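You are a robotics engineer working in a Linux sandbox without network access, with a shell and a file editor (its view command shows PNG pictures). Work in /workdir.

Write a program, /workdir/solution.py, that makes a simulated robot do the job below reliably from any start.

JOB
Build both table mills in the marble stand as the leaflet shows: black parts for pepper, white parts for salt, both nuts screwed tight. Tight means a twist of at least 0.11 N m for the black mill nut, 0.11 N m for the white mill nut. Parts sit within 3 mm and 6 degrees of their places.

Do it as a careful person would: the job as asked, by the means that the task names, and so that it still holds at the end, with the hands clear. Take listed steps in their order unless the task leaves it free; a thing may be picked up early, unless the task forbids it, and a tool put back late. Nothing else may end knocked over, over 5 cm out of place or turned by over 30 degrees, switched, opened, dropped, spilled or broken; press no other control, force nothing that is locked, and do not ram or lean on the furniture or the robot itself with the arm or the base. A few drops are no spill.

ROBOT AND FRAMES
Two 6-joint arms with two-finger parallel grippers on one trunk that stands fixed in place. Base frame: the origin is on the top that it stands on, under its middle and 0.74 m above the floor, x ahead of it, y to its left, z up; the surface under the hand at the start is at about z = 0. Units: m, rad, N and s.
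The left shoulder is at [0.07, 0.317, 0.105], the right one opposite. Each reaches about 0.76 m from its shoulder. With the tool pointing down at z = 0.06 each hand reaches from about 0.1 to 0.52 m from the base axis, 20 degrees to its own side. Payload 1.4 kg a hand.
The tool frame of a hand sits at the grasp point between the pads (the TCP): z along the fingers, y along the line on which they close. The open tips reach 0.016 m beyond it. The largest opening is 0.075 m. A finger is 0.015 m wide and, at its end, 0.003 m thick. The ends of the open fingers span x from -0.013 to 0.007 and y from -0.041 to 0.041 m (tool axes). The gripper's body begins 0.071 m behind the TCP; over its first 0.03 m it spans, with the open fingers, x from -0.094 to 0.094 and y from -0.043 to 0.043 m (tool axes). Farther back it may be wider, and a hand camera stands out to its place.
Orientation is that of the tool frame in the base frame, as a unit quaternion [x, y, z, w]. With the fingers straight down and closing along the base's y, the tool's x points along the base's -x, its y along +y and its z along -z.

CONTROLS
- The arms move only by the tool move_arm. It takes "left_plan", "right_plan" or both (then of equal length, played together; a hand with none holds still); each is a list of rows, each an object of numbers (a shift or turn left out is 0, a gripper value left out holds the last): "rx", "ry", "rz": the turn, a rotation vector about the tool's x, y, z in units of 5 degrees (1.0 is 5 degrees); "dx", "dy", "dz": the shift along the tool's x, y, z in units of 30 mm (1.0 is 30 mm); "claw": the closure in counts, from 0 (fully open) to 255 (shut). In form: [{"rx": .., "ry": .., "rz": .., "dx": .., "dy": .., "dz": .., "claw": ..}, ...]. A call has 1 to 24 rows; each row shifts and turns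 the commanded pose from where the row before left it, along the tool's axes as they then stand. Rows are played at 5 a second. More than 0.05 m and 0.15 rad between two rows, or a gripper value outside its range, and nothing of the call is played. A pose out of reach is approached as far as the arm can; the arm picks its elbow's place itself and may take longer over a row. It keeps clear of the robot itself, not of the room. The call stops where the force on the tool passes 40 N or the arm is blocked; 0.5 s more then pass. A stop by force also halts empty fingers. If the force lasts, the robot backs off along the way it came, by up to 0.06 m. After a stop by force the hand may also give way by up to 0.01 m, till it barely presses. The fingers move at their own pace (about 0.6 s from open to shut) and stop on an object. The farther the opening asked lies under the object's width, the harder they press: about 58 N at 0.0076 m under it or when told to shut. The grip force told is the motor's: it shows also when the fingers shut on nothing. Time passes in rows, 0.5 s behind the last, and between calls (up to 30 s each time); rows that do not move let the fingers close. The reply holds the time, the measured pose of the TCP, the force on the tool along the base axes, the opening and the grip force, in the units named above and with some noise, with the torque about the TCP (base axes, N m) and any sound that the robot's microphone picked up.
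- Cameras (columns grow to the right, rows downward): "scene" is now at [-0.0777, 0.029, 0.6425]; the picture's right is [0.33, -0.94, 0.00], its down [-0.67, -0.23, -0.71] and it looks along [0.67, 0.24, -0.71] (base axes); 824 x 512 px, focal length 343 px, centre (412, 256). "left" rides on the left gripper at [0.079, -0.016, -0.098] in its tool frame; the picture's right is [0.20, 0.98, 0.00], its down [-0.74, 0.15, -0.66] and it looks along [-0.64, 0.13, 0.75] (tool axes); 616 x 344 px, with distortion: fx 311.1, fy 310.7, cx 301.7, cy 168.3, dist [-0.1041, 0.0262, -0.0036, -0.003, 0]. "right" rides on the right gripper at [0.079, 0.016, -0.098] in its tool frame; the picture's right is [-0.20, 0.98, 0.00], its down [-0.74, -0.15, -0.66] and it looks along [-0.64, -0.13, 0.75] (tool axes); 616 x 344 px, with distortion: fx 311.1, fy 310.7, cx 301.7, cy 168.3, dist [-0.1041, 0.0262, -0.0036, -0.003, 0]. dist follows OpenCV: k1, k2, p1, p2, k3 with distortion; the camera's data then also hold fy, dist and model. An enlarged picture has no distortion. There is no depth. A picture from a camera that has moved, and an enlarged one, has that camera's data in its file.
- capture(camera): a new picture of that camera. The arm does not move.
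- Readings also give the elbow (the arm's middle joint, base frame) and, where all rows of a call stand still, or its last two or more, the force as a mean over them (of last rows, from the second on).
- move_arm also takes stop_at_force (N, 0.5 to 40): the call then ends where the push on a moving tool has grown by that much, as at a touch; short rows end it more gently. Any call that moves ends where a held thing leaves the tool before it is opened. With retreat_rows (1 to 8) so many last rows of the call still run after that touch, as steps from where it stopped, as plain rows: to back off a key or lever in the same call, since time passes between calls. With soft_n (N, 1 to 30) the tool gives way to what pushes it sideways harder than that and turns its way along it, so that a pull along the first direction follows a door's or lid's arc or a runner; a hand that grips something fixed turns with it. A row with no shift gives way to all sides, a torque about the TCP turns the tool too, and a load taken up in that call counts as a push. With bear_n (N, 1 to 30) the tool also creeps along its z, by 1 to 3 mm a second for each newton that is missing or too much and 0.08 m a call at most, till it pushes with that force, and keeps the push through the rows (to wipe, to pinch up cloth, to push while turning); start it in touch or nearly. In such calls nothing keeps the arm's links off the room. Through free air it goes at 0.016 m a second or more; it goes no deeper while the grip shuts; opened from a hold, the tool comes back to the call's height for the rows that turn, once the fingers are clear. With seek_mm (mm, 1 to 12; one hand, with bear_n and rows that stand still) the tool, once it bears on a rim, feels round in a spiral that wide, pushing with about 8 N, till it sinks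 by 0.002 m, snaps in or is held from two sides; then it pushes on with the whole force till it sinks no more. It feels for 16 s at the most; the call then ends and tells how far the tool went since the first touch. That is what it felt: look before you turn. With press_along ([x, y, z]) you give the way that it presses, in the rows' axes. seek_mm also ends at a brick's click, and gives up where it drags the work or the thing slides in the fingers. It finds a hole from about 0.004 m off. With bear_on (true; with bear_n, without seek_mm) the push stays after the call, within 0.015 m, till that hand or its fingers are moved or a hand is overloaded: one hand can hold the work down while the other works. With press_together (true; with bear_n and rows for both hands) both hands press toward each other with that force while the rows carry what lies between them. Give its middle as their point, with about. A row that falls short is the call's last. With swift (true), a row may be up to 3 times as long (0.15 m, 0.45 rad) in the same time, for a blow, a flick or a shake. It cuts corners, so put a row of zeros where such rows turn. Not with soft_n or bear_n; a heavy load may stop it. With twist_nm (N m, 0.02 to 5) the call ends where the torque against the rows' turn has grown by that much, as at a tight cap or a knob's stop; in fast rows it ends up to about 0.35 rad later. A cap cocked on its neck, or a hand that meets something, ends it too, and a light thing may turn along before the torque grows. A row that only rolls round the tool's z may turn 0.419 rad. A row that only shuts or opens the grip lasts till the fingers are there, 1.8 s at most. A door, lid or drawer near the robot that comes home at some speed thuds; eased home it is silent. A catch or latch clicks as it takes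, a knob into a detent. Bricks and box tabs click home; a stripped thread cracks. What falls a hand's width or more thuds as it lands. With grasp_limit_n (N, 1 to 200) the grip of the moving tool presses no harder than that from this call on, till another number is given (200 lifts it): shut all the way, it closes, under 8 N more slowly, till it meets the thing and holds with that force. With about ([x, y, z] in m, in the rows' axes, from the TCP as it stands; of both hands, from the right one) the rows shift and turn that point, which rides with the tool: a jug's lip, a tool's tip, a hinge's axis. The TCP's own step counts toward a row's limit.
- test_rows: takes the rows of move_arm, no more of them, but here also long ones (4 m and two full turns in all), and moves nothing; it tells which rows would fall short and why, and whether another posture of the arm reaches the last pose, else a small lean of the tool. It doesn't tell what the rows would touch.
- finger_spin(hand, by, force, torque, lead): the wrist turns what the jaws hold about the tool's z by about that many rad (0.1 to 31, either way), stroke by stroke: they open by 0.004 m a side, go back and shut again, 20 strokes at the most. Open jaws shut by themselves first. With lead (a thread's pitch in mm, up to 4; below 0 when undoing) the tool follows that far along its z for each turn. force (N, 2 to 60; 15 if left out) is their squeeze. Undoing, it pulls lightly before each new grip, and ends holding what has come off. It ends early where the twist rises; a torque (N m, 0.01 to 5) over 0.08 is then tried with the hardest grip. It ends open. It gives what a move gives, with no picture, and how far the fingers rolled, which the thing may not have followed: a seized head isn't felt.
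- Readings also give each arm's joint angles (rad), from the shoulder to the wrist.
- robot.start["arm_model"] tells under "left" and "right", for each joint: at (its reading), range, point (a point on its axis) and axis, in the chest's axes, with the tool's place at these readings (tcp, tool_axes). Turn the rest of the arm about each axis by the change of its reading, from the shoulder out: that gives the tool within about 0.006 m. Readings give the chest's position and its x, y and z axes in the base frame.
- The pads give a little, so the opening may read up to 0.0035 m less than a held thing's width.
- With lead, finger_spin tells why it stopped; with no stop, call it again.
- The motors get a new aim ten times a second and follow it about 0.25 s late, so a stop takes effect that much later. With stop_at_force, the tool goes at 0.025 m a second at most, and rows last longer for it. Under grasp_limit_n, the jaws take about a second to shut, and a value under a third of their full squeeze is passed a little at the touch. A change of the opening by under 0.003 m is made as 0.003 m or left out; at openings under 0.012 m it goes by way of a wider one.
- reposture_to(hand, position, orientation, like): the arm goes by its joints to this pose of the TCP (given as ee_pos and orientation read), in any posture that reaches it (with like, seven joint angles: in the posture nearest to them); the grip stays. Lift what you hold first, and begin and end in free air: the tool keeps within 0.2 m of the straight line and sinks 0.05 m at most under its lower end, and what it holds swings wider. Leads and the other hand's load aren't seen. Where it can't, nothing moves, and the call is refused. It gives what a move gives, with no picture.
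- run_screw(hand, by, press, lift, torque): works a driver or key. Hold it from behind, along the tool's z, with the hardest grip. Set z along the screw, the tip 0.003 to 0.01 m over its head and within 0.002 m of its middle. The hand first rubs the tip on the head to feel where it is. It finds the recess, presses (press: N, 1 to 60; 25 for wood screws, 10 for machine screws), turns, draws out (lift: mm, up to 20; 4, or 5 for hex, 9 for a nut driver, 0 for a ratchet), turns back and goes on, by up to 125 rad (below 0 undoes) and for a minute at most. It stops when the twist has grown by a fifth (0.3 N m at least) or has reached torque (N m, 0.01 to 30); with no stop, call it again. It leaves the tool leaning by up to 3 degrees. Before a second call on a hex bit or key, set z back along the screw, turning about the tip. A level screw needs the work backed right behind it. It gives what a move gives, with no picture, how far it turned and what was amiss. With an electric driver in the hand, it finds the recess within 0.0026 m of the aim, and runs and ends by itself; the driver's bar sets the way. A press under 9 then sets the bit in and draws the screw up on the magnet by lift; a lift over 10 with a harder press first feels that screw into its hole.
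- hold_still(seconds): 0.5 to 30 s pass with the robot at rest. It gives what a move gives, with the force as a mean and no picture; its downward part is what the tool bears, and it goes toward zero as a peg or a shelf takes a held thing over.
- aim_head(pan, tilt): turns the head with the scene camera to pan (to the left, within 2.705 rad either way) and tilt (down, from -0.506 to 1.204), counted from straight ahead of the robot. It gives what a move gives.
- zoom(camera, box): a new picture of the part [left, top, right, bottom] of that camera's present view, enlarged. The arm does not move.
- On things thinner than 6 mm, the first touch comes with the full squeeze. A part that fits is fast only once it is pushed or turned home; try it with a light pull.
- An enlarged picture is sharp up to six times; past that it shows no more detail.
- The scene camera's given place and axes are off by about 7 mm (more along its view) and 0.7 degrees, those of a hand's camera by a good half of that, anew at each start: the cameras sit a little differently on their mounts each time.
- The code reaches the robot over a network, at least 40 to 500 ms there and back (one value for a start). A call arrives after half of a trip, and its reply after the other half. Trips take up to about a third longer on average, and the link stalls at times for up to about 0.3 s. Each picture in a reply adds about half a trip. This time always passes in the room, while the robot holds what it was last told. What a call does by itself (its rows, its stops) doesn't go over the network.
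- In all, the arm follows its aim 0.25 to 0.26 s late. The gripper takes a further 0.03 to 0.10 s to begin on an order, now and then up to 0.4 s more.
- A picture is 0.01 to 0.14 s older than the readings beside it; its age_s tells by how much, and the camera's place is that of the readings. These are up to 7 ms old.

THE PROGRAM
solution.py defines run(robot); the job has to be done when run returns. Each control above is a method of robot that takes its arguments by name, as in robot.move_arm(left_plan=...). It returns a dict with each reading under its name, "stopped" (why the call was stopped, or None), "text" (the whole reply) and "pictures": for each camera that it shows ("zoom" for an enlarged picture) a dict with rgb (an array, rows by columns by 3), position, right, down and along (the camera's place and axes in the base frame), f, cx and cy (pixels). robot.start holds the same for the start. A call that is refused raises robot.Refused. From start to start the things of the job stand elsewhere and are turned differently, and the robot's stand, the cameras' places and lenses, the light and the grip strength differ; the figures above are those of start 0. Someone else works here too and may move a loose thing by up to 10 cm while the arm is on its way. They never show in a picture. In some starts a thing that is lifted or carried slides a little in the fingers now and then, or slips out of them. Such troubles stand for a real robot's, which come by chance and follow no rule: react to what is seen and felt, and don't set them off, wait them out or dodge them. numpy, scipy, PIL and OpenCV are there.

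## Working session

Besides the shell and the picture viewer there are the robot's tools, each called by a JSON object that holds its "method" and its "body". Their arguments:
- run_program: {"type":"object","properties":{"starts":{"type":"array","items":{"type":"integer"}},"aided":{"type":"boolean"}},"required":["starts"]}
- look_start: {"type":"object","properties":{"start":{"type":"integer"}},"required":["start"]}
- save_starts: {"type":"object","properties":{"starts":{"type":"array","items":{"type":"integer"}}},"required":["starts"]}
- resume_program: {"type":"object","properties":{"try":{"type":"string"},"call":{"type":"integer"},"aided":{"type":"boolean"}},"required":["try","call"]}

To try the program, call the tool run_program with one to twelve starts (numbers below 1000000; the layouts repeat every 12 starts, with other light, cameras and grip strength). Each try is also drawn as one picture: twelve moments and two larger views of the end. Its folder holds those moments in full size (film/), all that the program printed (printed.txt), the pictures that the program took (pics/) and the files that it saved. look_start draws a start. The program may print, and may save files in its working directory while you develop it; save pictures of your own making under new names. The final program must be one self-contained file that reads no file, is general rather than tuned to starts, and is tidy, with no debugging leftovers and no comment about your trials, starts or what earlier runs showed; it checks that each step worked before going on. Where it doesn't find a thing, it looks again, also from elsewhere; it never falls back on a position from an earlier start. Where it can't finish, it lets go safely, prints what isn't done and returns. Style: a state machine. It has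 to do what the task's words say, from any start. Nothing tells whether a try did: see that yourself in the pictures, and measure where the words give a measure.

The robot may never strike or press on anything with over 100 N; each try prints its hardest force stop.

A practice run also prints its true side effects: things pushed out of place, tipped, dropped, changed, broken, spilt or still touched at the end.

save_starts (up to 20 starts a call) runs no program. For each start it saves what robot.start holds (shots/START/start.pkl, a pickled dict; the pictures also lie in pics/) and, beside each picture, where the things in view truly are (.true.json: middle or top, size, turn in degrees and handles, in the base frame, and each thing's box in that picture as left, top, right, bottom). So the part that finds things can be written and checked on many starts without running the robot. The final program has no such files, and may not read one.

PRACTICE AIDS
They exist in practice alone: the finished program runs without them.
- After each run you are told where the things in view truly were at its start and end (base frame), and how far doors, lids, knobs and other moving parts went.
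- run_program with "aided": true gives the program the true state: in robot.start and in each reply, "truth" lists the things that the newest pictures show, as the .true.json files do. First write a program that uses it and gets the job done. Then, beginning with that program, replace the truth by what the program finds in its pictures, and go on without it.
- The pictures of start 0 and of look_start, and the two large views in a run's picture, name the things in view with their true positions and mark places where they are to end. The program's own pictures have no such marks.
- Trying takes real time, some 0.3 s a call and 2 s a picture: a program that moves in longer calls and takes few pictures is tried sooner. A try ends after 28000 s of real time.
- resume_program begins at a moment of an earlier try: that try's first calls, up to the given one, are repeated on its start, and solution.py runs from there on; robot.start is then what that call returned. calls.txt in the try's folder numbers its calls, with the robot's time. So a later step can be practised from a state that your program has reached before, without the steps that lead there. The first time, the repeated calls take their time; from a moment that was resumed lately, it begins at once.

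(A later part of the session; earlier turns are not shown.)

```bash
cd /workdir/dev; cat p5_survey.py
```

```text
# ---------------------------------------------------------------------------------- the survey

class TopView(View):
    """A camera's whole view, laid flat on the table in cells of 1 mm, and what in it is not wood."""

    FAR, LEFT, ROWS, COLUMNS = 0.85, 0.85, 950, 1560

    def __init__(self, camera, tiles):
        size = camera.whole.size
        views = (camera.enlarge((vec(i, j) + 0.5) * size / tiles, tiles) for i in range(tiles) for j in range(tiles))
        first = next(views)
        eye = first.eye
        super().__init__(dict(rgb=np.zeros((self.ROWS, self.COLUMNS, 3), np.float32), position=eye, f=eye[2] / MM,
                              right=(0, -1, 0), down=(-1, 0, 0), along=-UP,
                              cx=(self.LEFT - eye[1]) / MM, cy=(self.FAR - eye[0]) / MM))
        self.x, self.y = self.FAR - (np.arange(self.ROWS) + 0.5) * MM, self.LEFT - (np.arange(self.COLUMNS) + 0.5) * MM
        self.seen = np.zeros((self.ROWS, self.COLUMNS), bool)
        for view in itertools.chain([first], views):
            self.lay_in(view)
        self.tell_from_wood()

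    def lay_in(self, view):
        lens = np.array([[view.f, 0, view.centre[0]], [0, view.f, view.centre[1]], [0, 0, 1]])
        to_pixels = lens @ view.axes @ np.c_[(0, -MM, 0), (-MM, 0, 0), vec(self.x[0], self.y[0], 0) - view.eye]
        flat, inside = (cv2.warpPerspective(image, to_pixels, (self.COLUMNS, self.ROWS), borderMode=border,
                                            flags=cv2.INTER_LINEAR | cv2.WARP_INVERSE_MAP)
                        for image, border in ((view.rgb, cv2.BORDER_REPLICATE),
                                              (np.ones(view.rgb.shape[:2], np.float32), cv2.BORDER_CONSTANT)))
        ahead = (self.x[:, None] - view.eye[0]) * view.axes[2, 0] > view.eye[2] * view.axes[2, 2] - (self.y - view.eye[1]) * view.axes[2, 1]
        inside = (inside > 0) & ahead
        self.rgb[inside] = flat[inside]
        self.seen |= inside

    def tell_from_wood(self):
        smooth = cv2.GaussianBlur(self.rgb, (0, 0), 0.9) + 1.0
        few = smooth[::4, ::4][self.seen[::4, ::4] & (self.x[::4, None] < 0.6) & (np.abs(self.y[::4]) < 0.6)]
        warmth = few[:, 0] / few[:, 2]
        warm = few[(warmth > np.percentile(warmth, 55)) & (norm(few) > np.median(norm(few)))]
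        self.wood = unit(np.median(unit(warm), axis=0)).astype(np.float32)
        light = smooth @ self.wood
        tint = norm(smooth - light[..., None] * self.wood) / np.maximum(light, 0.3 * np.median(norm(warm)))
        woody = ((tint < 0.04) & self.seen & (light > 0.3 * np.median(norm(warm))))[::4, ::4].astype(np.float32) + 1e-4
        around = cv2.GaussianBlur(light[::4, ::4] * woody, (0, 0), 6) / cv2.GaussianBlur(woody, (0, 0), 6)
        self.light = light / cv2.resize(around, light.shape[::-1])
        self.green = smooth[..., 1] / smooth[..., 0] / (self.wood[1] / self.wood[0])
        self.red = self.seen & (self.green < 0.6) & (self.light > 0.3)
        self.foreign = self.seen * np.maximum(np.clip((tint - 0.035) / 0.07, 0, 1), np.clip((0.58 - self.light) / 0.2, 0, 1))

    def speckle(self):
        """How speckled each cell is, as peppercorns and salt are: 0 for wood, about 1 to 3 for those."""
        gx, gy = self.slopes(1.0)
        self.forget()
        xx, yy, xy = (cv2.GaussianBlur(np.einsum("ijk,ijk->ij", a, b), (0, 0), 3) for a, b in ((gx, gx), (gy, gy), (gx, gy)))
        least = np.maximum((xx + yy) / 2 - np.hypot((xx - yy) / 2, xy), 1e-6)
        return np.log(np.maximum(least / np.median(least[self.seen & (self.foreign < 0.1)]), 1)) / 2

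    def tones(self):
        return np.log(cv2.GaussianBlur(self.rgb, (0, 0), 1.2) + 8)

    def shade(self, points):
        return self.sample(self.rgb, self.project(points)).mean() + 1.0

    def shadow(self, solids, grow=0):
        """The cells that these solids cover."""
        mask = np.zeros(self.seen.shape, np.uint8)
        for shape, pose in solids:
            for corners in pose.point(shape.hulls) - self.eye + 0.005 * UP:
                low, high = corners[corners[:, 2] < 0][:, None], corners[corners[:, 2] >= 0]
                cut = low + (high - low) * low[..., 2:] / (low[..., 2:] - high[:, 2:])
                outline = self.project(np.vstack([low[:, 0], cut.reshape(-1, 3)]) + self.eye - 0.005 * UP)
                if len(outline):
                    cv2.fillConvexPoly(mask, cv2.convexHull(np.round(outline).astype(np.int32)), 1)
        return cv2.dilate(mask, disc(grow)) > 0

    def blobs(self, image, sigma):
        """How much each cell is the middle of a bright round spot of about this size."""
        shrink = max(1, int(sigma / 3))
        small = cv2.GaussianBlur(image.astype(np.float32), (0, 0), sigma)[::shrink, ::shrink]
        xx, yy, xy = (cv2.Sobel(small, cv2.CV_32F, *order) / 4 for order in ((2, 0), (0, 2), (1, 1)))
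        roundness = -(xx + yy) / 2 - np.hypot((xx - yy) / 2, xy)
        spread = np.float32([[1 / shrink, 0, 0], [0, 1 / shrink, 0]])
        return cv2.warpAffine(roundness, spread, image.shape[::-1], flags=cv2.INTER_LINEAR | cv2.WARP_INVERSE_MAP) * (sigma / shrink) ** 2

    def patches(self, mask, least):
        """The outlines, as points on the table, of the mask's patches of at least this many cells."""
        outlines = cv2.findContours(mask.astype(np.uint8), cv2.RETR_EXTERNAL, cv2.CHAIN_APPROX_NONE)[0]
        return [self.on_plane(outline[:, 0].astype(float)) for outline in outlines if cv2.contourArea(outline) >= least]


def disc(radius):
    return cv2.getStructuringElement(cv2.MORPH_ELLIPSE, (2 * radius + 1,) * 2)


def opened(mask, kernel):
    return cv2.morphologyEx(mask.astype(np.uint8), cv2.MORPH_OPEN, kernel) > 0


def prism(outline, height, lines=()):
    return Block([(x / MM, y / MM, z) for x, y, *_ in outline for z in (0, height / MM)], lines), ORIGIN


def find_room(top):
    """The wall on the left, the wall ahead and the leaflets that lean before it."""
    x = np.arange(0.15, 0.6, 0.004)
    ys, slopes = np.arange(0.38, 0.84, MM), np.linspace(-0.04, 0.04, 9)
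    lines = np.stack(np.broadcast_arrays(x, ys[:, None, None] + slopes[:, None] * (x - 0.35), 0.0), axis=-1)
    light = np.log(cv2.GaussianBlur(top.rgb.sum(axis=2), (0, 0), 1.5) + 10)
    inner, outer = (top.project(lines + (0, side * 0.004, 0)) for side in (-1, 1))
    step = np.median((top.sample(light, inner) - top.sample(light, outer)) * top.sample(np.float32(top.seen), outer), axis=-1)
    foot = lines[np.unravel_index(np.argmax(step), step.shape)]
    left, feet = (foot[:, 1].min(), [(foot[[0, -1]] / MM, 0.5)]) if step.max() > 0.1 else (top.LEFT, [])
    between = (top.y < left - 0.05) & (top.y > -0.4)
    walled = (top.foreign[:, between] > 0.4).mean(axis=1) > 0.9
    ahead = top.x[walled & (top.x > 0.4)].min(initial=top.FAR)
    room = [prism([(x, y) for x in (-0.4, 1.2) for y in (left, 1.4)], 1.0, feet),
            prism([(x, y) for x in (ahead - 0.02, 1.4) for y in (-1.4, 1.4)], 1.0)]
    paper = (top.foreign > 0.4) & (top.x[:, None] < ahead) & (top.x[:, None] > 0.3) & (top.y < left)
    paper = opened(cv2.morphologyEx(paper.astype(np.uint8), cv2.MORPH_CLOSE, disc(2)), np.ones((140, 75), np.uint8))
    for outline in top.patches(paper, 0):
        if outline[:, 0].max() > ahead - 0.01:
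            room.append(leaflet_on(outline))
    return room


def leaflet_on(outline):
    """A leaning leaflet whose foot is the longest straight stretch on the near side of this outline."""
    near = outline[outline[:, 0] < outline[:, 0].max() - 0.1]
    feet = [(np.round((near[:, 0] - slope * near[:, 1]) / 0.004), slope) for slope in np.linspace(-0.15, 0.15, 31)]
    rank, slope = max(feet, key=lambda foot: np.unique(foot[0], return_counts=True)[1].max())
    values, counts = np.unique(rank, return_counts=True)
    foot = values[np.argmax(counts)] * 0.004
    ys = near[np.abs(near[:, 0] - slope * near[:, 1] - foot) < 0.012, 1]
    ends = (ys.min() - (0.3 if ys.min() < -0.5 else 0.0), ys.max())
    corners = [(foot + slope * y + back, y, z) for y in ends for back, z in ((0, 0), (0.15, 0.265), (0.2, 0.265), (0.2, 0))]
    return Block(np.array(corners) / MM, [(np.array(corners[::4]) / MM, 0.5)]), ORIGIN


def find_stand(top, world, arms):
    """Finds the marble stand, and which of its wells has the white label."""
    marble = opened((top.green > 1.2) & (top.light > 0.35) & top.seen & ~top.shadow(world.FEET + world.TURRETS + world.room + arms), disc(4))
    guesses = [world.stand] if world.stand else []
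    for outline in top.patches(cv2.morphologyEx(marble.astype(np.uint8), cv2.MORPH_CLOSE, disc(8)), 5000):
        middle, sides, angle = cv2.minAreaRect(np.float32(outline[:, :2]))
        middle = at_height(top.on_plane(top.project(at_height(middle, 0)), 0.8 * STAND.height), 0)
        guesses += [Pose(middle, rot(UP * np.radians(angle + 90 * (sides[0] < sides[1]) + turn))) for turn in (0, 180)]
    letters, bare = (np.stack(grid(np.linspace(-0.024, 0.024, 48), ys, [0.0]), axis=1)
                     for ys in (np.linspace(-0.005, 0.005, 10), np.linspace(0.010, 0.013, 3)))
    built = [mill for mill in world.mills if mill.parts]
    found = []
    for guess in guesses:
        mills = [(mill.shape, Pose(guess.point(world.stand.local(mill.well)))) for mill in built]
        fit = Fit(top, STAND, guess, vec(0.008, 0.008, 0.0003), vec(0.002, 0.002, 0.06), mills + arms).run()
        ink = [np.log(top.shade(fit.pose.point(label + letters)) / top.shade(fit.pose.point(label + bare))) for label in LABELS]
        if guess.R[:, 0] @ world.stand.R[:, 0] > 0 if built else min(ink) < -0.05 and max(ink) > 0.1:
            found.append((fit.score, fit.pose, ink))
    top.forget()
    score, pose, ink = max(found, key=lambda entry: entry[0], default=(0.0, None, None))
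    if score < 0.5:
        raise Trouble("the marble stand and its labels are not in sight")
    wells = [world.stand.local(mill.well) for mill in world.mills] if built else [WELLS[i] for i in np.argsort(ink)]
    world.stand = Pose(at_height(pose.p, 0), rot(UP * bearing(pose.R[:, 0])))
    for mill, well in zip(world.mills, wells):
        mill.well = world.stand.point(well)


def find_board(top, camera, hidden):
    """The pose of the wooden parts board, known by its row of pegs; None if there is none."""
    spots = np.clip(top.blobs(np.clip(1 - top.light, 0, 0.5), 2.5), 0, 0.08) * ~hidden
    spots = cv2.dilate(spots, disc(2))[::2, ::2]
    rows = []
    for angle in np.arange(0, np.pi, 0.035):
        shifts = [top.project(level(angle) * peg[0] + UP * 0.014) - top.project(UP * 0.014) for peg in PEGS]
        total = sum(np.roll(spots, np.round(-shift[::-1] / 2).astype(int), axis=(0, 1)) for shift in shifts)
        rows.append((total.max(), angle, np.unravel_index(total.argmax(), total.shape)))
    for _, angle, (row, column) in sorted(rows, reverse=True)[:3]:
        guess = Pose(at_height(top.on_plane(vec(column, row) * 2, 0.014), 0), rot(UP * angle))
        view = camera.look(guess.point(BOARD.corners), 0.02)
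        fit = Fit(view, BOARD, guess, vec(0.004, 0.004, 0.001), vec(0.003, 0.003, 0.04)).run()
        if fit.score > 0.5:
            return fit.pose
    return None


def colour_of(fit, likely=()):
    """A black face that mirrors the light is nearly as pale as a white one in shade; then the one `likely` colour holds."""
    paleness = fit.paleness()
    return likely[0] if len(likely) == 1 and 0.85 < paleness < 1.4 else COLOURS[int(paleness > 1.1)]


def stances(kind, lying):
    """The axes that a part may have on the table, each with the height of its middle; for fallen jars see Filling."""
    shape = SHAPES[kind]
    if lying:
        angles = [] if kind == "jar" else np.arange(0, np.pi * (2 - shape.reversible), np.pi / 6)
        return [(level(angle), shape.radius) for angle in angles]
    return [(axis, shape.height / 2) for axis in ([UP] if shape.reversible or kind == "jar" else [UP, -UP])]


class Spot:
    """A round patch in a top view that may be a part."""

    KINDS = {19: ("jar", "crown"), 9: ("ring", "cone", "nut"), 4: ("spring",)}      # by the patch's size in cells

    def __init__(self, top, cell, size, floor, promise):
        self.top, self.cell, self.size, self.floor, self.promise = top, cell, size, floor, promise
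        self.index, self.offers = (int(cell[1]), int(cell[0])), []

    @property
    def best(self):
        return max(self.offers, key=lambda thing: thing.score)

    def guesses(self, kind, lying):
        shape = SHAPES[kind]
        marks = {"jar": (0.092, 0.045), "crown": (0.05, 0.025)}.get(kind, (0.6 * shape.height,))
        for (axis, height), mark in itertools.product(stances(kind, lying), marks):
            point = self.top.on_plane(self.cell, self.floor + height + axis[2] * (mark - shape.height / 2))
            yield Pose.along(point - axis * mark, axis)

    def try_out(self, survey, kinds, lying):
        """Fits these kinds of part here."""
        camera, screens, slack = survey.camera, survey.screens, survey.slack
        reach = {4: 0.025, 9: 0.04, 19: 0.1}[self.size]
        guesses = [(kind, guess) for kind in self.KINDS[self.size] if kind in kinds for guess in self.guesses(kind, lying)]
        view = guesses and camera.look(self.top.on_plane(self.cell, self.floor + 0.5 * reach), reach)
        for kind, guess in guesses:
            spread = lopsided(guess.p - view.eye, 0.001 + 0.2 * slack, 0.002 + 0.0006 * self.size)
            fit = Fit(view, SHAPES[kind], guess, spread, vec(0.05, 0.05, 0.2) if lying else slack, screens)
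            self.offers.append(survey.vetted(self.judge(kind, fit.run(1 if lying else 2), survey.colours(kind))))

    def judge(self, kind, fit, colours):
        """Weighs a fit by its edges and by whether the part's body differs from the wood."""
        back = [fit.pose.on_axis(t * fit.shape.height) + UP * fit.shape.radius / 2 for t in np.linspace(0.1, 0.9, 9)]
        mirrors = kind in STEEL and fit.pose.axis[2] < 0.7      # a steel face that is not turned up looks like the wood
        fill = self.top.sample(self.top.foreign, self.top.project(back if mirrors else fit.skin())).mean() / (0.25 if kind in STEEL else 0.55)
        thing = Thing(kind, colour_of(fit, colours), fit.pose, fit.score * min(1.0, fill) * min(1.0, fit.share / 0.6))
        axis = unit(fit.pose.axis * (vec(1, 1, 0) if thing.lying else UP))
        middle = self.top.on_plane(self.top.project(thing.middle), self.floor + thing.rest_height)
        thing.pose = Pose.along(middle - axis * thing.shape.height / 2, axis)
        thing.score -= 0.0 if thing.upright else 0.05
        return thing


class Filling(Spot):
    """A speckled patch in a top view that may be the filling of a jar."""

    SHIFTS = np.stack(grid(*[np.arange(-36.0, 37.0, 3.0)] * 2), axis=1)

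    def __init__(self, top, cell, floor, speckle):
        super().__init__(top, cell, 19, floor, 1.6)
        self.speckle = np.minimum(speckle / np.median(top.sample(speckle, cell + self.SHIFTS / 4)), 1)

    def laid(self, angle, pitch):
        """How well the filling of a jar with this axis covers the patch, at best, and that jar's pose."""
        top, axis = self.top, level(angle) * np.cos(pitch) + UP * np.sin(pitch)
        centre = top.on_plane(self.cell, self.floor + 0.028 + 0.04 * abs(pitch))
        side = unit(np.cross(axis, top.eye - centre))
        arc = [0.023 * (np.cross(side, axis) * np.cos(t) + side * np.sin(t)) for t in (-0.8, 0, 0.8)]
        lengths = np.linspace(-0.034, 0.034, 6)
        inside = [axis * z + point for z in lengths for point in arc]
        outside = [axis * z + side * way for z in lengths for way in (-0.034, 0.034)] + [point - axis * 0.055 for point in arc] * 2
        inside, outside = (top.sample(self.speckle, top.project(centre + points) + self.SHIFTS[:, None]) for points in (inside, outside))
        match = inside.mean(axis=1) - 0.6 * outside.mean(axis=1)
        return match.max(), Pose.along(top.on_plane(self.cell + self.SHIFTS[match.argmax()], centre[2]) - axis * 0.045, axis)

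    def try_out(self, survey, kinds, lying):
        """Fits a jar that stands, lies level or is propped up at either end."""
        view = survey.camera.look(self.top.on_plane(self.cell, self.floor + 0.045), 0.12)
        guesses = [(0.6, Pose(self.top.on_plane(self.cell, self.floor + z) - UP * z), 0.013) for z in (0.04, 0.065, 0.09)]
        for pitch in (0.0, 0.3, -0.3):
            laid = sorted((self.laid(angle, pitch) for angle in np.arange(0, 2 * np.pi, np.pi / 36)), key=lambda pair: -pair[0])
            guesses += [(match - 0.3 * abs(pitch), guess, 0.005) for match, guess in laid[:16]]
        for match, guess, doubt in guesses:
            spread = lopsided(guess.p - view.eye, 0.003 + 0.2 * survey.slack, doubt)
            fit = Fit(view, SHAPES["jar"], guess, spread, 0.08 if guess.axis[2] < 0.7 else survey.slack, survey.screens).run(1)
            score = (fit.score + 0.5 * (match - 0.6)) * min(1.0, fit.share / 0.5)
            thing = Thing("jar", colour_of(fit, survey.colours("jar")), fit.pose, score)
            if thing.upright:
                thing.pose = Pose(self.top.on_plane(self.top.project(thing.middle), self.floor + thing.rest_height) - UP * thing.rest_height)
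            self.offers.append(survey.vetted(thing))


class Survey:
    """Finds the loose parts in a camera's top view. `slack` (rad) tells how truly that camera is placed."""

    SURE, LIKELY = 0.72, 0.57

    def __init__(self, camera, top, world, screens, slack, credible):
        self.camera, self.top, self.world, self.slack, self.credible = camera, top, world, slack, credible
        self.screens = world.furniture() + screens
        self.hidden = top.shadow(self.screens) | ~top.seen
        self.other_job = ((ndimage.distance_transform_edt(~opened(top.red, disc(4))) < 10)
                          | (ndimage.distance_transform_edt(~opened(top.red, disc(25))) < 110)) & top.red.any()
        self.things, self.known = [], []

    def colours(self, kind):
        """The colours in which this kind of part has yet to be found."""
        return [colour for other, colour in less(self.world.wanted(), self.things + self.known) if other == kind]

    def vetted(self, thing):
        thing.score *= not thing.among(self.things + self.known) and self.credible(thing)
        return thing

    def free(self):
        known = [(thing.shape, thing.pose) for thing in self.things] + self.world.pegs()
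        return ~(self.hidden | self.top.shadow(known, 2))

    def covers(self, points):
        """Whether a small part at each of these points would have shown in full."""
        unseen = cv2.dilate(np.uint8(~self.free()), disc(18))
        return self.top.sample(np.float32(unseen), self.top.project(points)) < 0.5

    def shows(self, thing):
        """Whether something unexplained lies about where this part was."""
        odd = cv2.dilate(cv2.GaussianBlur(np.float32(self.top.foreign * self.free()), (0, 0), 3), disc(15))
        return self.top.sample(odd, self.top.project(thing.middle[None]))[0] > 0.35

    def spots(self, size):
        """The round patches of this size that have wood around them and that nothing explains yet."""
        top, free = self.top, self.free()
        odd = top.foreign * free
        crowd = np.float32(top.foreign > 0.3) * (0.5 + 0.5 * np.float32(free))
        roundness = top.blobs(odd, size)
        peaks = (roundness == cv2.dilate(roundness, np.ones((3 * size,) * 2))) & (roundness > (0.05 if size < 9 else 0.11))
        around, spots = np.array(circle(0, 0, 0, 1))[:, :2], []
        for row, column in zip(*np.nonzero(peaks & free & ~self.other_job)):
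            cell = vec(column, row)
            filled = np.mean([top.sample(odd, cell + around * size * reach) for reach in (0.4, 0.8, 1.2)])
            alone = 1 - np.mean(top.sample(crowd, cell + around * (2.3 * size + 6)))
            if filled > 0.5 and alone > (0.7 if size < 9 else 0.4) and self.world.within_reach(top.on_plane(cell)):
                spots.append(Spot(top, cell, size, self.world.floor(top.on_plane(cell, 0.015)), alone + filled))
        return sorted(spots, key=lambda spot: -spot.promise)[:16]

    def fillings(self):
        """The broad speckled patches that nothing explains yet."""
        speckle = self.top.speckle()
        broad = cv2.GaussianBlur(cv2.erode(speckle * (self.free() & ~self.other_job), disc(9)), (0, 0), 8)
        rows, columns = np.nonzero((broad == cv2.dilate(broad, np.ones((81, 81)))) & (broad > 0.4))
        cells = np.c_[columns, rows][np.argsort(-broad[rows, columns])].astype(float)
        return [Filling(self.top, cell, self.world.floor(self.top.on_plane(cell, 0.04)), speckle)
                for cell in cells[self.world.within_reach(self.top.on_plane(cells))][:4]]

    def run(self, wanted, least=LIKELY):
        """Looks for the `wanted` parts: standing ones first, from large to small, then lying ones."""
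        doubtful = []
        for size, kinds in Spot.KINDS.items():
            for spot in self.spots(size):
                if any(kind in kinds for kind, _ in less(wanted, self.things)) and self.free()[spot.index]:
                    spot.try_out(self, kinds, False)
                    if spot.best.score > self.SURE:
                        self.things.append(spot.best)
                    else:
                        doubtful.append(spot)
        lacking = [kind for kind, _ in less(wanted, self.things)]
        doubtful = [spot for spot in doubtful + (self.fillings() if "jar" in lacking else []) if self.free()[spot.index]]
        for spot in doubtful:
            spot.try_out(self, lacking, True)
        offers = [(spot, thing) for spot in doubtful for thing in spot.offers if thing.score > max(least, spot.best.score - 0.08)]
        for spot, thing in sorted(offers, key=lambda offer: -offer[1].score - 0.3 * offer[0].promise):
            needed = (thing.kind, thing.colour) in less(wanted, self.things)
            if needed and norm(thing.middle - self.world.stand.p) < 0.7 and not thing.among(self.things) and self.free()[spot.index]:
                self.things.append(thing)
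        return self.things

    def run_on_changes(self, wanted, earlier):
        """Looks again at what differs from `earlier` tones; this shows parts on the stand and against other things."""
        again = copy.copy(self)
        again.top = copy.copy(self.top)
        change = np.clip((norm(self.top.tones() - earlier) - 0.25) / 0.35, 0, 1)
        again.top.foreign = self.top.foreign * change
        tall = [solid for solid in self.screens if solid[0].corners[:, 2].max() > 0.03 and solid not in self.world.room]
        again.hidden = self.top.shadow(tall) | (cv2.GaussianBlur(change, (0, 0), 4) < 0.15)
        again.run(wanted, 0.42)

    def clutter(self, known):
        """Blocks that enclose whatever else is on the table; what is broad may also be tall."""
        rest = opened((self.top.foreign > 0.5) & self.free() & ~self.top.shadow(self.screens + [(thing.shape, thing.pose) for thing in known], 12), disc(5))
        broad = opened(rest, disc(36))
        return [prism(outline[::3], height) for mask, height in ((rest, 0.035), (broad, 0.21))
                for outline in self.top.patches(mask, 150) if self.world.within_reach(outline).any()]
```

```bash
cd /workdir/dev; cat p7_scout.py; cat p3_arm.py
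```

```text
# ---------------------------------------------------------------------------------- looking about

def steep(points, eye):
    return unit(eye - points)[..., 2] > 0.67


class Scout:
    """Keeps the world up to date."""

    def __init__(self, crew):
        self.crew, self.world = crew, crew.world
        self.first_tones = self.last_glance = self.blind = self.lost_at = None
        self.mistaken = []      # Things that a close look did not bear out

    def credible(self, thing):
        """Whether a sighting deserves a close look; a clear one gets two."""
        looks = sum(thing.kind == other.kind and norm(thing.middle - other.middle) < 0.015 for other in self.mistaken)
        return looks < (2 if thing.score > 0.62 else 1)

    def survey(self):
        """Looks over the whole table with the head camera."""
        world, head = self.world, self.crew.head
        top = TopView(head, 3)
        arms = [arm.body(0.85) for arm in self.crew.arms]
        world.room = world.room or find_room(top)
        find_stand(top, world, arms)
        survey = Survey(head, top, world, arms, 0.01, self.credible)
        world.board = find_board(top, head, survey.hidden) or world.board
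        screens = survey.screens + [(thing.shape, thing.pose) for thing in world.loose if thing.kind == "jar"]
        wanted = less(world.wanted(), [arm.load for arm in self.crew.arms if arm.load])
        kept = [thing for thing in world.loose if (thing.kind, thing.colour) in wanted and thing.hidden(screens, top.eye)]
        found = survey.run(less(wanted, kept))
        for thing in world.loose:
            if thing not in kept and (thing.kind, thing.colour) in less(wanted, found + kept) and survey.shows(thing):
                kept.append(thing)
        survey.known = kept
        if self.first_tones is None:
            self.first_tones = top.tones()
        elif less(wanted, found + kept):
            survey.run_on_changes(less(wanted, kept), self.first_tones)
        same = {new: old for new in found for old in world.loose if old.tries and norm(new.middle - old.middle) < 0.012}
        world.loose = [same.get(thing, thing) for thing in found] + [thing for thing in kept if not thing.among(found)]
        world.clutter = survey.clutter(kept)
        cells = np.stack(grid(np.arange(0, 0.7, 0.015), np.arange(-0.5, 0.8, 0.015), [0.008]), axis=1)
        cells = cells[world.within_reach(cells) & (clearance(world.furniture() + [world.MAST], cells[:, None], 0.0) > 0.004)]
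        odd = (clearance(world.clutter, cells[:, None], 0.0) < 0) & (top.sample(np.float32(survey.other_job), top.project(cells)) < 0.5)
        self.blind = cells[odd | ~survey.covers(cells)]
        self.last_glance = self.glance()

    def glance(self):
        arms = [arm.body(1.2) for arm in self.crew.arms]
        return TopView(self.crew.head, 1), arms, list(self.world.loose)

    def unchanged(self):
        """Whether a glance shows the table as it was, but for what the arms did since."""
        (before, arms_before, things), (now, arms, _) = self.last_glance, self.glance()
        taken = [(thing.shape, thing.pose) for thing in things if thing not in self.world.loose]
        mills = [(drum(36, 165), Pose(mill.well)) for mill in self.world.mills]
        expected = now.shadow(arms_before + arms + taken + mills + self.world.room, 14)
        changed = opened(np.abs(now.foreign - before.foreign) > 0.5, disc(3)) & ~expected
        self.last_glance = now, arms, list(self.world.loose)
        return not changed.any()

    def outlook(self, arm, worth):
        """The posture from which a hand's camera looks steeply down on the most of the blind cells, and their worth."""
        planner = self.crew.planner(arm, WIDEST)
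        q = self.crew.chance.uniform((-1.9, -0.8, 0.7, 0.5, -1.1, -1.95), (1.9, 1.1, 2.2, 1.45, 1.1, 1.95), (6000, 6))
        p, R = arm.chain.links(q)[:2]
        eyes = p + R @ arm.camera.place
        fit = ((R @ arm.camera.sight)[:, 2] < -0.7) & (eyes[:, 2] > 0.2) & (eyes[:, 2] < 0.45)
        fit[fit] = (np.minimum(*planner.room(q[fit])) > 0.03) & (arm.chain.outreach(q[fit]) > 0.065)
        q, p, R, eyes = q[fit], p[fit], R[fit], eyes[fit]
        framed = arm.camera.frames((self.blind - p[:, None]) @ R) & steep(self.blind, eyes[:, None])
        views = []
        for i in np.argsort(-(framed @ worth))[:30]:
            cells = self.blind[framed[i]]
            hidden = np.any([shape.hides(pose, cells, eyes[i]) for shape, pose in self.world.furniture()], axis=0)
            views.append((worth[framed[i]] @ ~hidden, q[i], arm))
        return max(views, key=lambda view: view[0])

    def search(self):
        """Looks with a hand's camera at what no camera has seen yet, first near where a part was lost; tells whether any such is left."""
        crew, world = self.crew, self.world
        if not len(self.blind):
            return False
        worth = np.exp(-(norm(self.blind - world.stand.p) / 0.45) ** 2)
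        worth += 10 * np.exp(-(norm((self.blind - self.lost_at)[:, :2]) / 0.12) ** 2) if self.lost_at is not None else 0
        gain, posture, arm = max((self.outlook(arm, worth) for arm in crew.arms), key=lambda view: view[0])
        if gain < 0.8:
            return False
        arm.open(WIDEST)
        crew.travel(arm, posture)
        screens = crew.left.screens(arm.camera) + crew.right.screens(arm.camera)
        camera = arm.camera.with_bearings(world.landmarks(), screens)
        top, rough = TopView(camera, 2), camera.error is ORIGIN
        screens = [(shape, camera.error.inverse() * pose) for shape, pose in screens]
        survey = Survey(camera, top, world, screens, 0.06 if rough else 0.025, self.credible)
        survey.known = world.loose
        for thing in survey.run(less(world.wanted(), world.loose)):
            thing.rough = rough
            world.loose.append(thing)
            world.clutter = [(shape, pose) for shape, pose in world.clutter if shape.gap(pose, thing.middle) > 0.005]
        looked_at = arm.camera.frames(arm.pose.local(self.blind)) & (crew.chance.random(len(self.blind)) < 0.5)
        self.blind = self.blind[~(steep(self.blind, top.eye) & (survey.covers(self.blind) | looked_at))]
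        return True

# ---------------------------------------------------------------------------------- the robot

TIPS = vec(-0.002, 0.0, 0.016)      # the point between the fingertips, in the tool's frame
WIDEST = 0.075


def pointing(yaw, lean, side=0.0):
    """Tool axes that point down, lean by `lean` toward the bearing `yaw` and by `side` to its left; takes arrays too."""
    yaw, lean, side = np.broadcast_arrays(yaw, lean, side)
    turns = Rotation.from_euler("yxz", np.c_[-lean.ravel(), side.ravel(), yaw.ravel()]).as_matrix()
    return (turns * vec(-1, 1, -1)).reshape(yaw.shape + (3, 3))


def tips_at(point, R):
    return Pose(point - R @ TIPS, R)


class Chain:
    """An arm's kinematics, for arrays of postures: azimuth, shoulder, elbow, pitch, yaw and roll."""

    UPPER, FORE, FORE_BEND, WRIST = 0.264, 0.2522, 0.2402, 0.074
    TOOL = vec(0.044, 0.0, 0.1663)
    LOW = vec(-2.5, -1.536, 0.25, -1.536, -1.536, -2.06)
    HIGH = vec(2.5, 2.06, 3.054, 1.536, 1.536, 2.06)

    def __init__(self, side):
        self.side, self.base = side, vec(0.06, 0.3 * side, 0.0)

    def links(self, q):
        """The tool's place and axes, the joints' places and the direction of the yaw joint."""
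        q = np.moveaxis(np.asarray(q), -1, 0)[..., None]
        ahead = np.cos(q[0]) * vec(1, 0, 0) + np.sin(q[0]) * vec(0, 1, 0)

        def tilted(angle):
            return ahead * np.sin(angle) + UP * np.cos(angle)

        shoulder = self.base + 0.02 * ahead + 0.105 * UP
        elbow = shoulder + self.UPPER * tilted(q[1])
        knuckle = elbow + self.FORE * tilted(q[1] + q[2] - self.FORE_BEND)
        link, pin = tilted(q[1] + q[2] + q[3]), tilted(q[1] + q[2] + q[3] - np.pi / 2)
        wrist = knuckle + self.WRIST * link
        z = link * np.cos(q[4]) + np.cross(UP, ahead) * np.sin(q[4])
        x = -pin * np.cos(q[5]) - np.cross(z, pin) * np.sin(q[5])
        R = np.stack([x, np.cross(z, x), z], axis=-1)
        return wrist + R @ self.TOOL, R, (shoulder, elbow, knuckle, wrist), pin

    def outreach(self, q):
        """How far the wrist is ahead of the arm's upright axis; near that axis the arm swings wildly."""
        wrist = self.links(q)[2][-1] - self.base
        return wrist[..., 0] * np.cos(q[..., 0]) + wrist[..., 1] * np.sin(q[..., 0])

    def solve(self, p, R):
        """The postures for these tool poses, and how far (rad) each lies inside the arm's limits."""
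        wrist = p - R @ self.TOOL - self.base
        azimuth, out = bearing(wrist), norm(wrist[..., :2])
        ahead = unit(wrist * vec(1, 1, 0))
        x, z = R[..., 0], R[..., 2]
        tilt = np.arctan2(np.sum(z * ahead, axis=-1), z[..., 2]) % (2 * np.pi)
        yaw = np.arcsin(np.clip(np.sum(z * np.cross(UP, ahead), axis=-1), -1, 1))
        pin = UP * np.sin(tilt)[..., None] - ahead * np.cos(tilt)[..., None]
        roll = np.arctan2(-np.sum(x * np.cross(z, pin), axis=-1), -np.sum(x * pin, axis=-1))
        u, v = out - 0.02 - self.WRIST * np.sin(tilt), wrist[..., 2] - 0.105 - self.WRIST * np.cos(tilt)
        bend = np.arccos(np.clip((u * u + v * v - self.UPPER ** 2 - self.FORE ** 2) / (2 * self.UPPER * self.FORE), -1, 1))
        shoulder = np.arctan2(u, v) - np.arctan2(self.FORE * np.sin(bend), self.UPPER + self.FORE * np.cos(bend))
        elbow = bend + self.FORE_BEND
        q = np.stack([azimuth, shoulder, elbow, tilt - shoulder - elbow, yaw, roll], axis=-1)
        return q, np.minimum(np.minimum(q - self.LOW, self.HIGH - q).min(axis=-1), 4 * (out - 0.05))

    def hand_balls(self, opening):
        """Balls (x, y, z, radius) in the tool's frame that fill the hand; the first 16 are the fingers' ends."""
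        finger = [(0, 2, 12, 5), (2, 4, 1, 7), (-12, 3, 0, 8), (0, 7, -15, 10), (-18, 6, -15, 10), (-33, 4, -17, 8),
                  (-4, 13, -35, 15), (-28, 11, -35, 14), (-52, 8, -38, 12), (-4, 15, -55, 17), (-30, 14, -55, 17),
                  (-56, 10, -55, 16), (-81, 6, -57, 14)]
        balls = [(x, side * (opening / MM / 2 + y), z, r) for x, y, z, r in finger for side in (-1, 1)]
        balls += [(x, y, -72, 18) for x in (-80, -55, -30, -4) for y in (-30, 0, 30)]
        balls += [(-44, 0, z, 31) for z in (-100, -130, -160)]
        balls += [(28, 0, -90, 15), (55, -8 * self.side, -95, 15), (86, -18 * self.side, -106, 22)]
        return np.array(balls) * MM

    def balls(self, q, carried):
        """Centres and radii of balls that fill the arm: those `carried` in the tool's frame, then the links'."""
        p, R, (shoulder, elbow, knuckle, wrist), pin = self.links(q)
        links = [(wrist + 0.04 * pin, 0.037), (wrist + 0.072 * pin, 0.037), (knuckle, 0.048), (elbow, 0.055)]
        links += [(elbow + (knuckle - elbow) * t, 0.048) for t in (0.25, 0.5, 0.75)]
        links += [(shoulder + (elbow - shoulder) * t, 0.042) for t in (0.75, 0.5, 0.25)] + [(shoulder, 0.055)]
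        centres = np.concatenate([p[..., None, :] + carried[:, :3] @ np.swapaxes(R, -1, -2),
                                  np.stack([centre for centre, _ in links], axis=-2)], axis=-2)
        return centres, np.r_[carried[:, 3], [radius for _, radius in links]]


class Link:
    """The calls to the robot, and its latest readings."""

    def __init__(self, robot):
        self.robot, self.readings = robot, dict(robot.start)

    def call(self, control, **arguments):
        try:
            reply = getattr(self.robot, control)(**arguments)
        except self.robot.Refused as refusal:
            raise Trouble(f"{control} was refused: {refusal}") from None
        self.readings.update(reply)
        return reply


class Camera:
    """Takes enlarged pictures of chosen spots. `error` is where, by its given place, it sees the base frame."""

    def __init__(self, link, name):
        self.link, self.name, self.error = link, name, ORIGIN
        self.whole = View(link.call("capture", camera=name)["pictures"][name])

    def nominal(self, points):
        """Where these points would have to be for the first picture to show them as the next one will."""
        return self.error.point(points)

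    def mounting_error(self):
        return np.zeros(3)

    def enlarge(self, pixel, times):
        half = self.whole.size / (2 * np.clip(times, 1.0, 6.0))
        middle = np.clip(pixel, half, self.whole.size - half)
        box = [float(v) for v in (*(middle - half), *(middle + half))]
        view = View(self.link.call("zoom", camera=self.name, box=box)["pictures"]["zoom"])
        view.eye, view.axes = self.error.local(view.eye + self.mounting_error()), view.axes @ self.error.R
        return view

    def look(self, points, border):
        """A picture that holds these points and `border` (m) around them."""
        points = self.nominal(np.atleast_2d(points))
        pixels = self.whole.project(points)
        pad = border * self.whole.f / max(self.whole.depth(points).min(), 0.03)
        low, high = pixels.min(axis=0) - pad, pixels.max(axis=0) + pad
        return self.enlarge((low + high) / 2, (self.whole.size / (high - low)).min())


class HeadCamera(Camera):
    """Looks down on the whole table; the plates under the arms show how far off its given place is."""

    def __init__(self, link):
        link.call("aim_head", pan=0.15, tilt=1.0)
        super().__init__(link, "scene")
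        view = self.look(PLATES.corners, 0.03)
        fit = Fit(view, PLATES, ORIGIN, 0.015, vec(0.03, 0.012, 0.025), pivot=view.eye[2]).run(6)
        if fit.score > 0.5:
            self.error = fit.pose


class HandCamera(Camera):
    """Its pictures are placed by the arm's readings and by `shift`, its measured offset on the mount."""

    def __init__(self, arm):
        super().__init__(arm.link, arm.name)
        self.arm, self.first_pose, self.shift, self.trust = arm, arm.pose, np.zeros(3), 0.6
        self.place = arm.pose.local(self.whole.eye)
        self.sight = unit(self.whole.axes[2] - 0.2 * self.whole.axes[1]) @ arm.pose.R

    def nominal(self, points):
        return self.first_pose.point(self.arm.pose.local(super().nominal(points)) - self.shift)

    def mounting_error(self):
        return self.arm.pose.R @ self.shift

    def frames(self, local):
        """Whether points, given in the tool's frame, show in the picture beyond the fingers."""
        pixels = self.whole.project(self.first_pose.point(local))
        return self.whole.holds(pixels, 30) & (pixels[..., 1] < 0.6 * self.whole.size[1])

    def with_bearings(self, landmarks, screens):
        """A copy, good while the arm stands, whose error is measured by known (shape, pose) pairs if they show."""
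        view = self.enlarge(self.whole.size / 2, 1.0)
        middle = Pose(view.on_plane(view.size * (0.5, 0.35)))
        fit = rough_fit(view, Group([(shape, middle.inverse() * pose) for shape, pose in landmarks]), middle, screens)
        camera = copy.copy(self)
        camera.error = fit.pose * middle.inverse() if fit.score > 0.55 else ORIGIN
        return camera

    def true_up(self):
        """Measures the camera's offset by where it sees its own fingertips; the clearest measurement holds."""
        pose = self.arm.pose
        fit = Fit(self.look(pose.point(vec(0, 0, -0.005)), 0.045), fingertips(self.arm.opening), pose, 0.005, 0.005).run(2)
        if fit.score > self.trust:
            self.trust, self.shift = fit.score, self.shift - pose.local(fit.pose.p)


class Arm:
    """Moves one arm through poses that are given as the readings give them."""

    STEP, TURN = 0.035, 0.13

    def __init__(self, link, name, side):
        self.link, self.name, self.chain = link, name, Chain(side)
        self.camera = HandCamera(self)
        self.load = None        # the Thing in the fingers
        self.grip = self.first_grip = None      # its pose in the tool's frame: now, and as it was taken

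    def reading(self, what):
        return np.array(self.link.readings[f"{self.name}_{what}"], float)

    @property
    def pose(self):
        return Pose(self.reading("ee_pos"), Rotation.from_quat(self.reading("orientation")).as_matrix())

    @property
    def opening(self):
        return float(self.reading("gripper_width"))

    @property
    def posture(self):
        return self.chain.solve(self.pose.p, self.pose.R)[0]

    def body(self, shrink=1.0):
        """The arm as it stands, as a (shape, pose) pair."""
        centres, radii = self.chain.balls(self.posture, self.chain.hand_balls(self.opening))
        return Balls(centres, radii * shrink), ORIGIN

    def fingers(self):
        """The fingers as they stand, as (shape, pose) pairs."""
        pose = self.pose
        return [(block, pose * Pose((0, side * self.opening / 2, 0))) for side in (-1, 1) for block in FINGERS[side]]

    def screens(self, camera):
        """The arm as far as it may hide things from this camera."""
        if camera is not self.camera:
            return [self.body(0.85)]
        centres, radii = self.chain.balls(self.posture, np.zeros((0, 4)))
        return self.fingers() + [(PALM, self.pose), (Balls(centres, 0.85 * radii), ORIGIN)]

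    @staticmethod
    def rows(poses):
        rows = []
        for a, b in zip(poses, poses[1:]):
            step = np.r_[a.local(b.p) / 0.03, rotvec_of(a.R.T @ b.R) / np.radians(5)]
            rows.append(dict(zip(("dx", "dy", "dz", "rx", "ry", "rz"), map(float, step))))
        return rows

    @staticmethod
    def claw_row(opening):
        return {"claw": float(np.clip(255 * (1 - opening / WIDEST), 0, 255))}

    def play(self, rows, **options):
        """Plays rows. Tells whether a stop that was asked for ended them; any other stop is a Trouble."""
        options = {name: value for name, value in options.items() if value is not None}
        for first in range(0, len(rows), 24):
            stopped = self.link.call("move_arm", **{f"{self.name}_plan": rows[first:first + 24]}, **options)["stopped"]
            if stopped and "asked" not in stopped:
                raise Trouble(f"the {self.name} arm {stopped.split(';')[0]}")
            if stopped:
                return True
        return False

    def reaches(self, poses):
        """Whether the robot, which keeps clear of its body by rules of its own, would take the tool through these poses."""
        first = self.chain.solve(poses[0].p, poses[0].R)[0]
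        lead = [Pose(*self.chain.links(q)[:2]) for q in np.linspace(self.posture, first, 6, endpoint=False)]
        short = re.search(r"short: row ([\d, ]+)", self.link.call("test_rows", **{f"{self.name}_plan": self.rows(lead + poses)})["text"])
        return not short or max(map(int, re.findall(r"\d+", short.group(1)))) < len(lead)

    def line(self, start, goal, step, turn):
        swing = rotvec_of(goal.R @ start.R.T)
        count = int(max(norm(goal.p - start.p) / step, norm(swing) / turn)) + 1
        return [Pose(start.p + (goal.p - start.p) * t, rot(swing * t) @ start.R) for t in np.linspace(0, 1, count + 1)]

    def slide(self, goal, step=0.015, **options):
        """Moves in a straight line; tells whether a touch stopped it."""
        return self.play(self.rows(self.line(self.pose, goal, step, 0.1)), **options)

    def settle(self, goal, tolerance=1.0 * MM):
        """Moves in a straight line, and again for what the soft joints left over."""
        for _ in range(3):
            self.slide(goal)
            if norm(self.pose.p - goal.p) < tolerance:
                break
        if norm(self.pose.p - goal.p) > 0.008:
            raise Trouble(f"the {self.name} arm fell short of its goal")

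    def sweep(self, postures):
        """Moves evenly from posture to posture, slowly at the ends."""
        poses = [Pose(*self.chain.links(postures[0])[:2])]
        for a, b in zip(postures, postures[1:]):
            p, R = self.chain.links(np.linspace(a, b, 200))[:2]
            turns = Rotation.from_matrix(R[1:] @ np.swapaxes(R[:-1], 1, 2)).magnitude()
            effort = np.r_[0, np.cumsum(np.maximum(norm(np.diff(p, axis=0)) / self.STEP, turns / self.TURN))]
            marks = np.linspace(0, effort[-1], int(effort[-1]) + 2)
            marks = np.sort(np.r_[marks[1:], 0.3 * marks[1], marks[-1] - 0.3 * marks[1]])
            for t in np.interp(marks, effort, np.linspace(0, 1, 200)):
                poses.append(Pose(*self.chain.links(a + (b - a) * t)[:2]))
        self.play(self.rows(poses))

    def open(self, opening):
        if abs(opening - self.opening) > 0.003:
            self.play([self.claw_row(opening)])

    @staticmethod
    def centred(grip, shape):
        """A part's pose in the tool's frame, drawn to the middle between the fingers."""
        endwise = abs(grip.axis[1]) > 0.7
        held = grip.on_axis(shape.height / 2 if endwise else np.clip(grip.local(TIPS)[2], 0, shape.height))
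        return grip.turned(turn_onto(grip.axis, grip.axis * ((0, 1, 0) if endwise else (1, 0, 1))), held).shifted(vec(0, -held[1], 0))

    def take(self, thing, pose, force):
        """Shuts the fingers on a part that was seen at this pose."""
        grip = self.centred(self.pose.inverse() * pose, thing.shape)
        self.play([self.claw_row(0.0)], grasp_limit_n=force)
        self.load, self.grip, self.first_grip = thing, grip, grip
        if not self.holding():
            self.let_go()
            raise Trouble(f"the {self.name} hand got no hold of the {thing}")

    def review_grip(self, screens=()):
        """Fits the held part, which may have slid or turned between the fingers but cannot have moved through them."""
        shape, across, screens = self.load.shape, self.pose.R[:, 1], self.fingers() + list(screens)

        def fitted(view, grip, slide, turn):
            guess = self.pose * self.centred(grip, shape)
            return Fit(view, shape, guess, lopsided(across, 0.0008, slide), lopsided(across, turn, 0.015), screens).run()

        corners = (self.pose * self.grip).point(shape.corners)
        fit = fitted(self.camera.look(corners, 0.008), self.grip, 0.0012, 0.025)
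        others = [fitted(fit.view, self.first_grip, 0.004, 0.12)] if fit.score < 0.7 else []
        if max(one.score for one in [fit] + others) < 0.5:
            view = self.camera.look(corners, 0.008 + shape.height / 2)
            others += [fitted(view, self.first_grip.turned(vec(0, turn, 0), TIPS), 0.005, 0.12) for turn in (-0.75, -0.5, -0.25, 0.25, 0.5, 0.75)]
        moved = [one for one in others if one.score > 0.55 and one.evidence > fit.evidence + 0.1]
        fit = max(moved, key=lambda one: one.evidence, default=fit)
        if fit.score < 0.42:
            return None
        self.grip = self.pose.inverse() * fit.pose
        return fit

    def holding(self):
        shape, grip = self.load.shape, self.first_grip
        width = shape.height if abs(grip.axis[1]) > 0.7 else shape.width_at(grip.local(TIPS)[2])
        return max(width - 0.0085, 0.0015) < self.opening < width + 0.003

    def check_load(self):
        if self.load and not self.holding():
            raise Trouble(f"the {self.name} hand has lost its hold of the {self.load}")

    def let_go(self):
        self.open(self.load.opening)
        self.load = None
```

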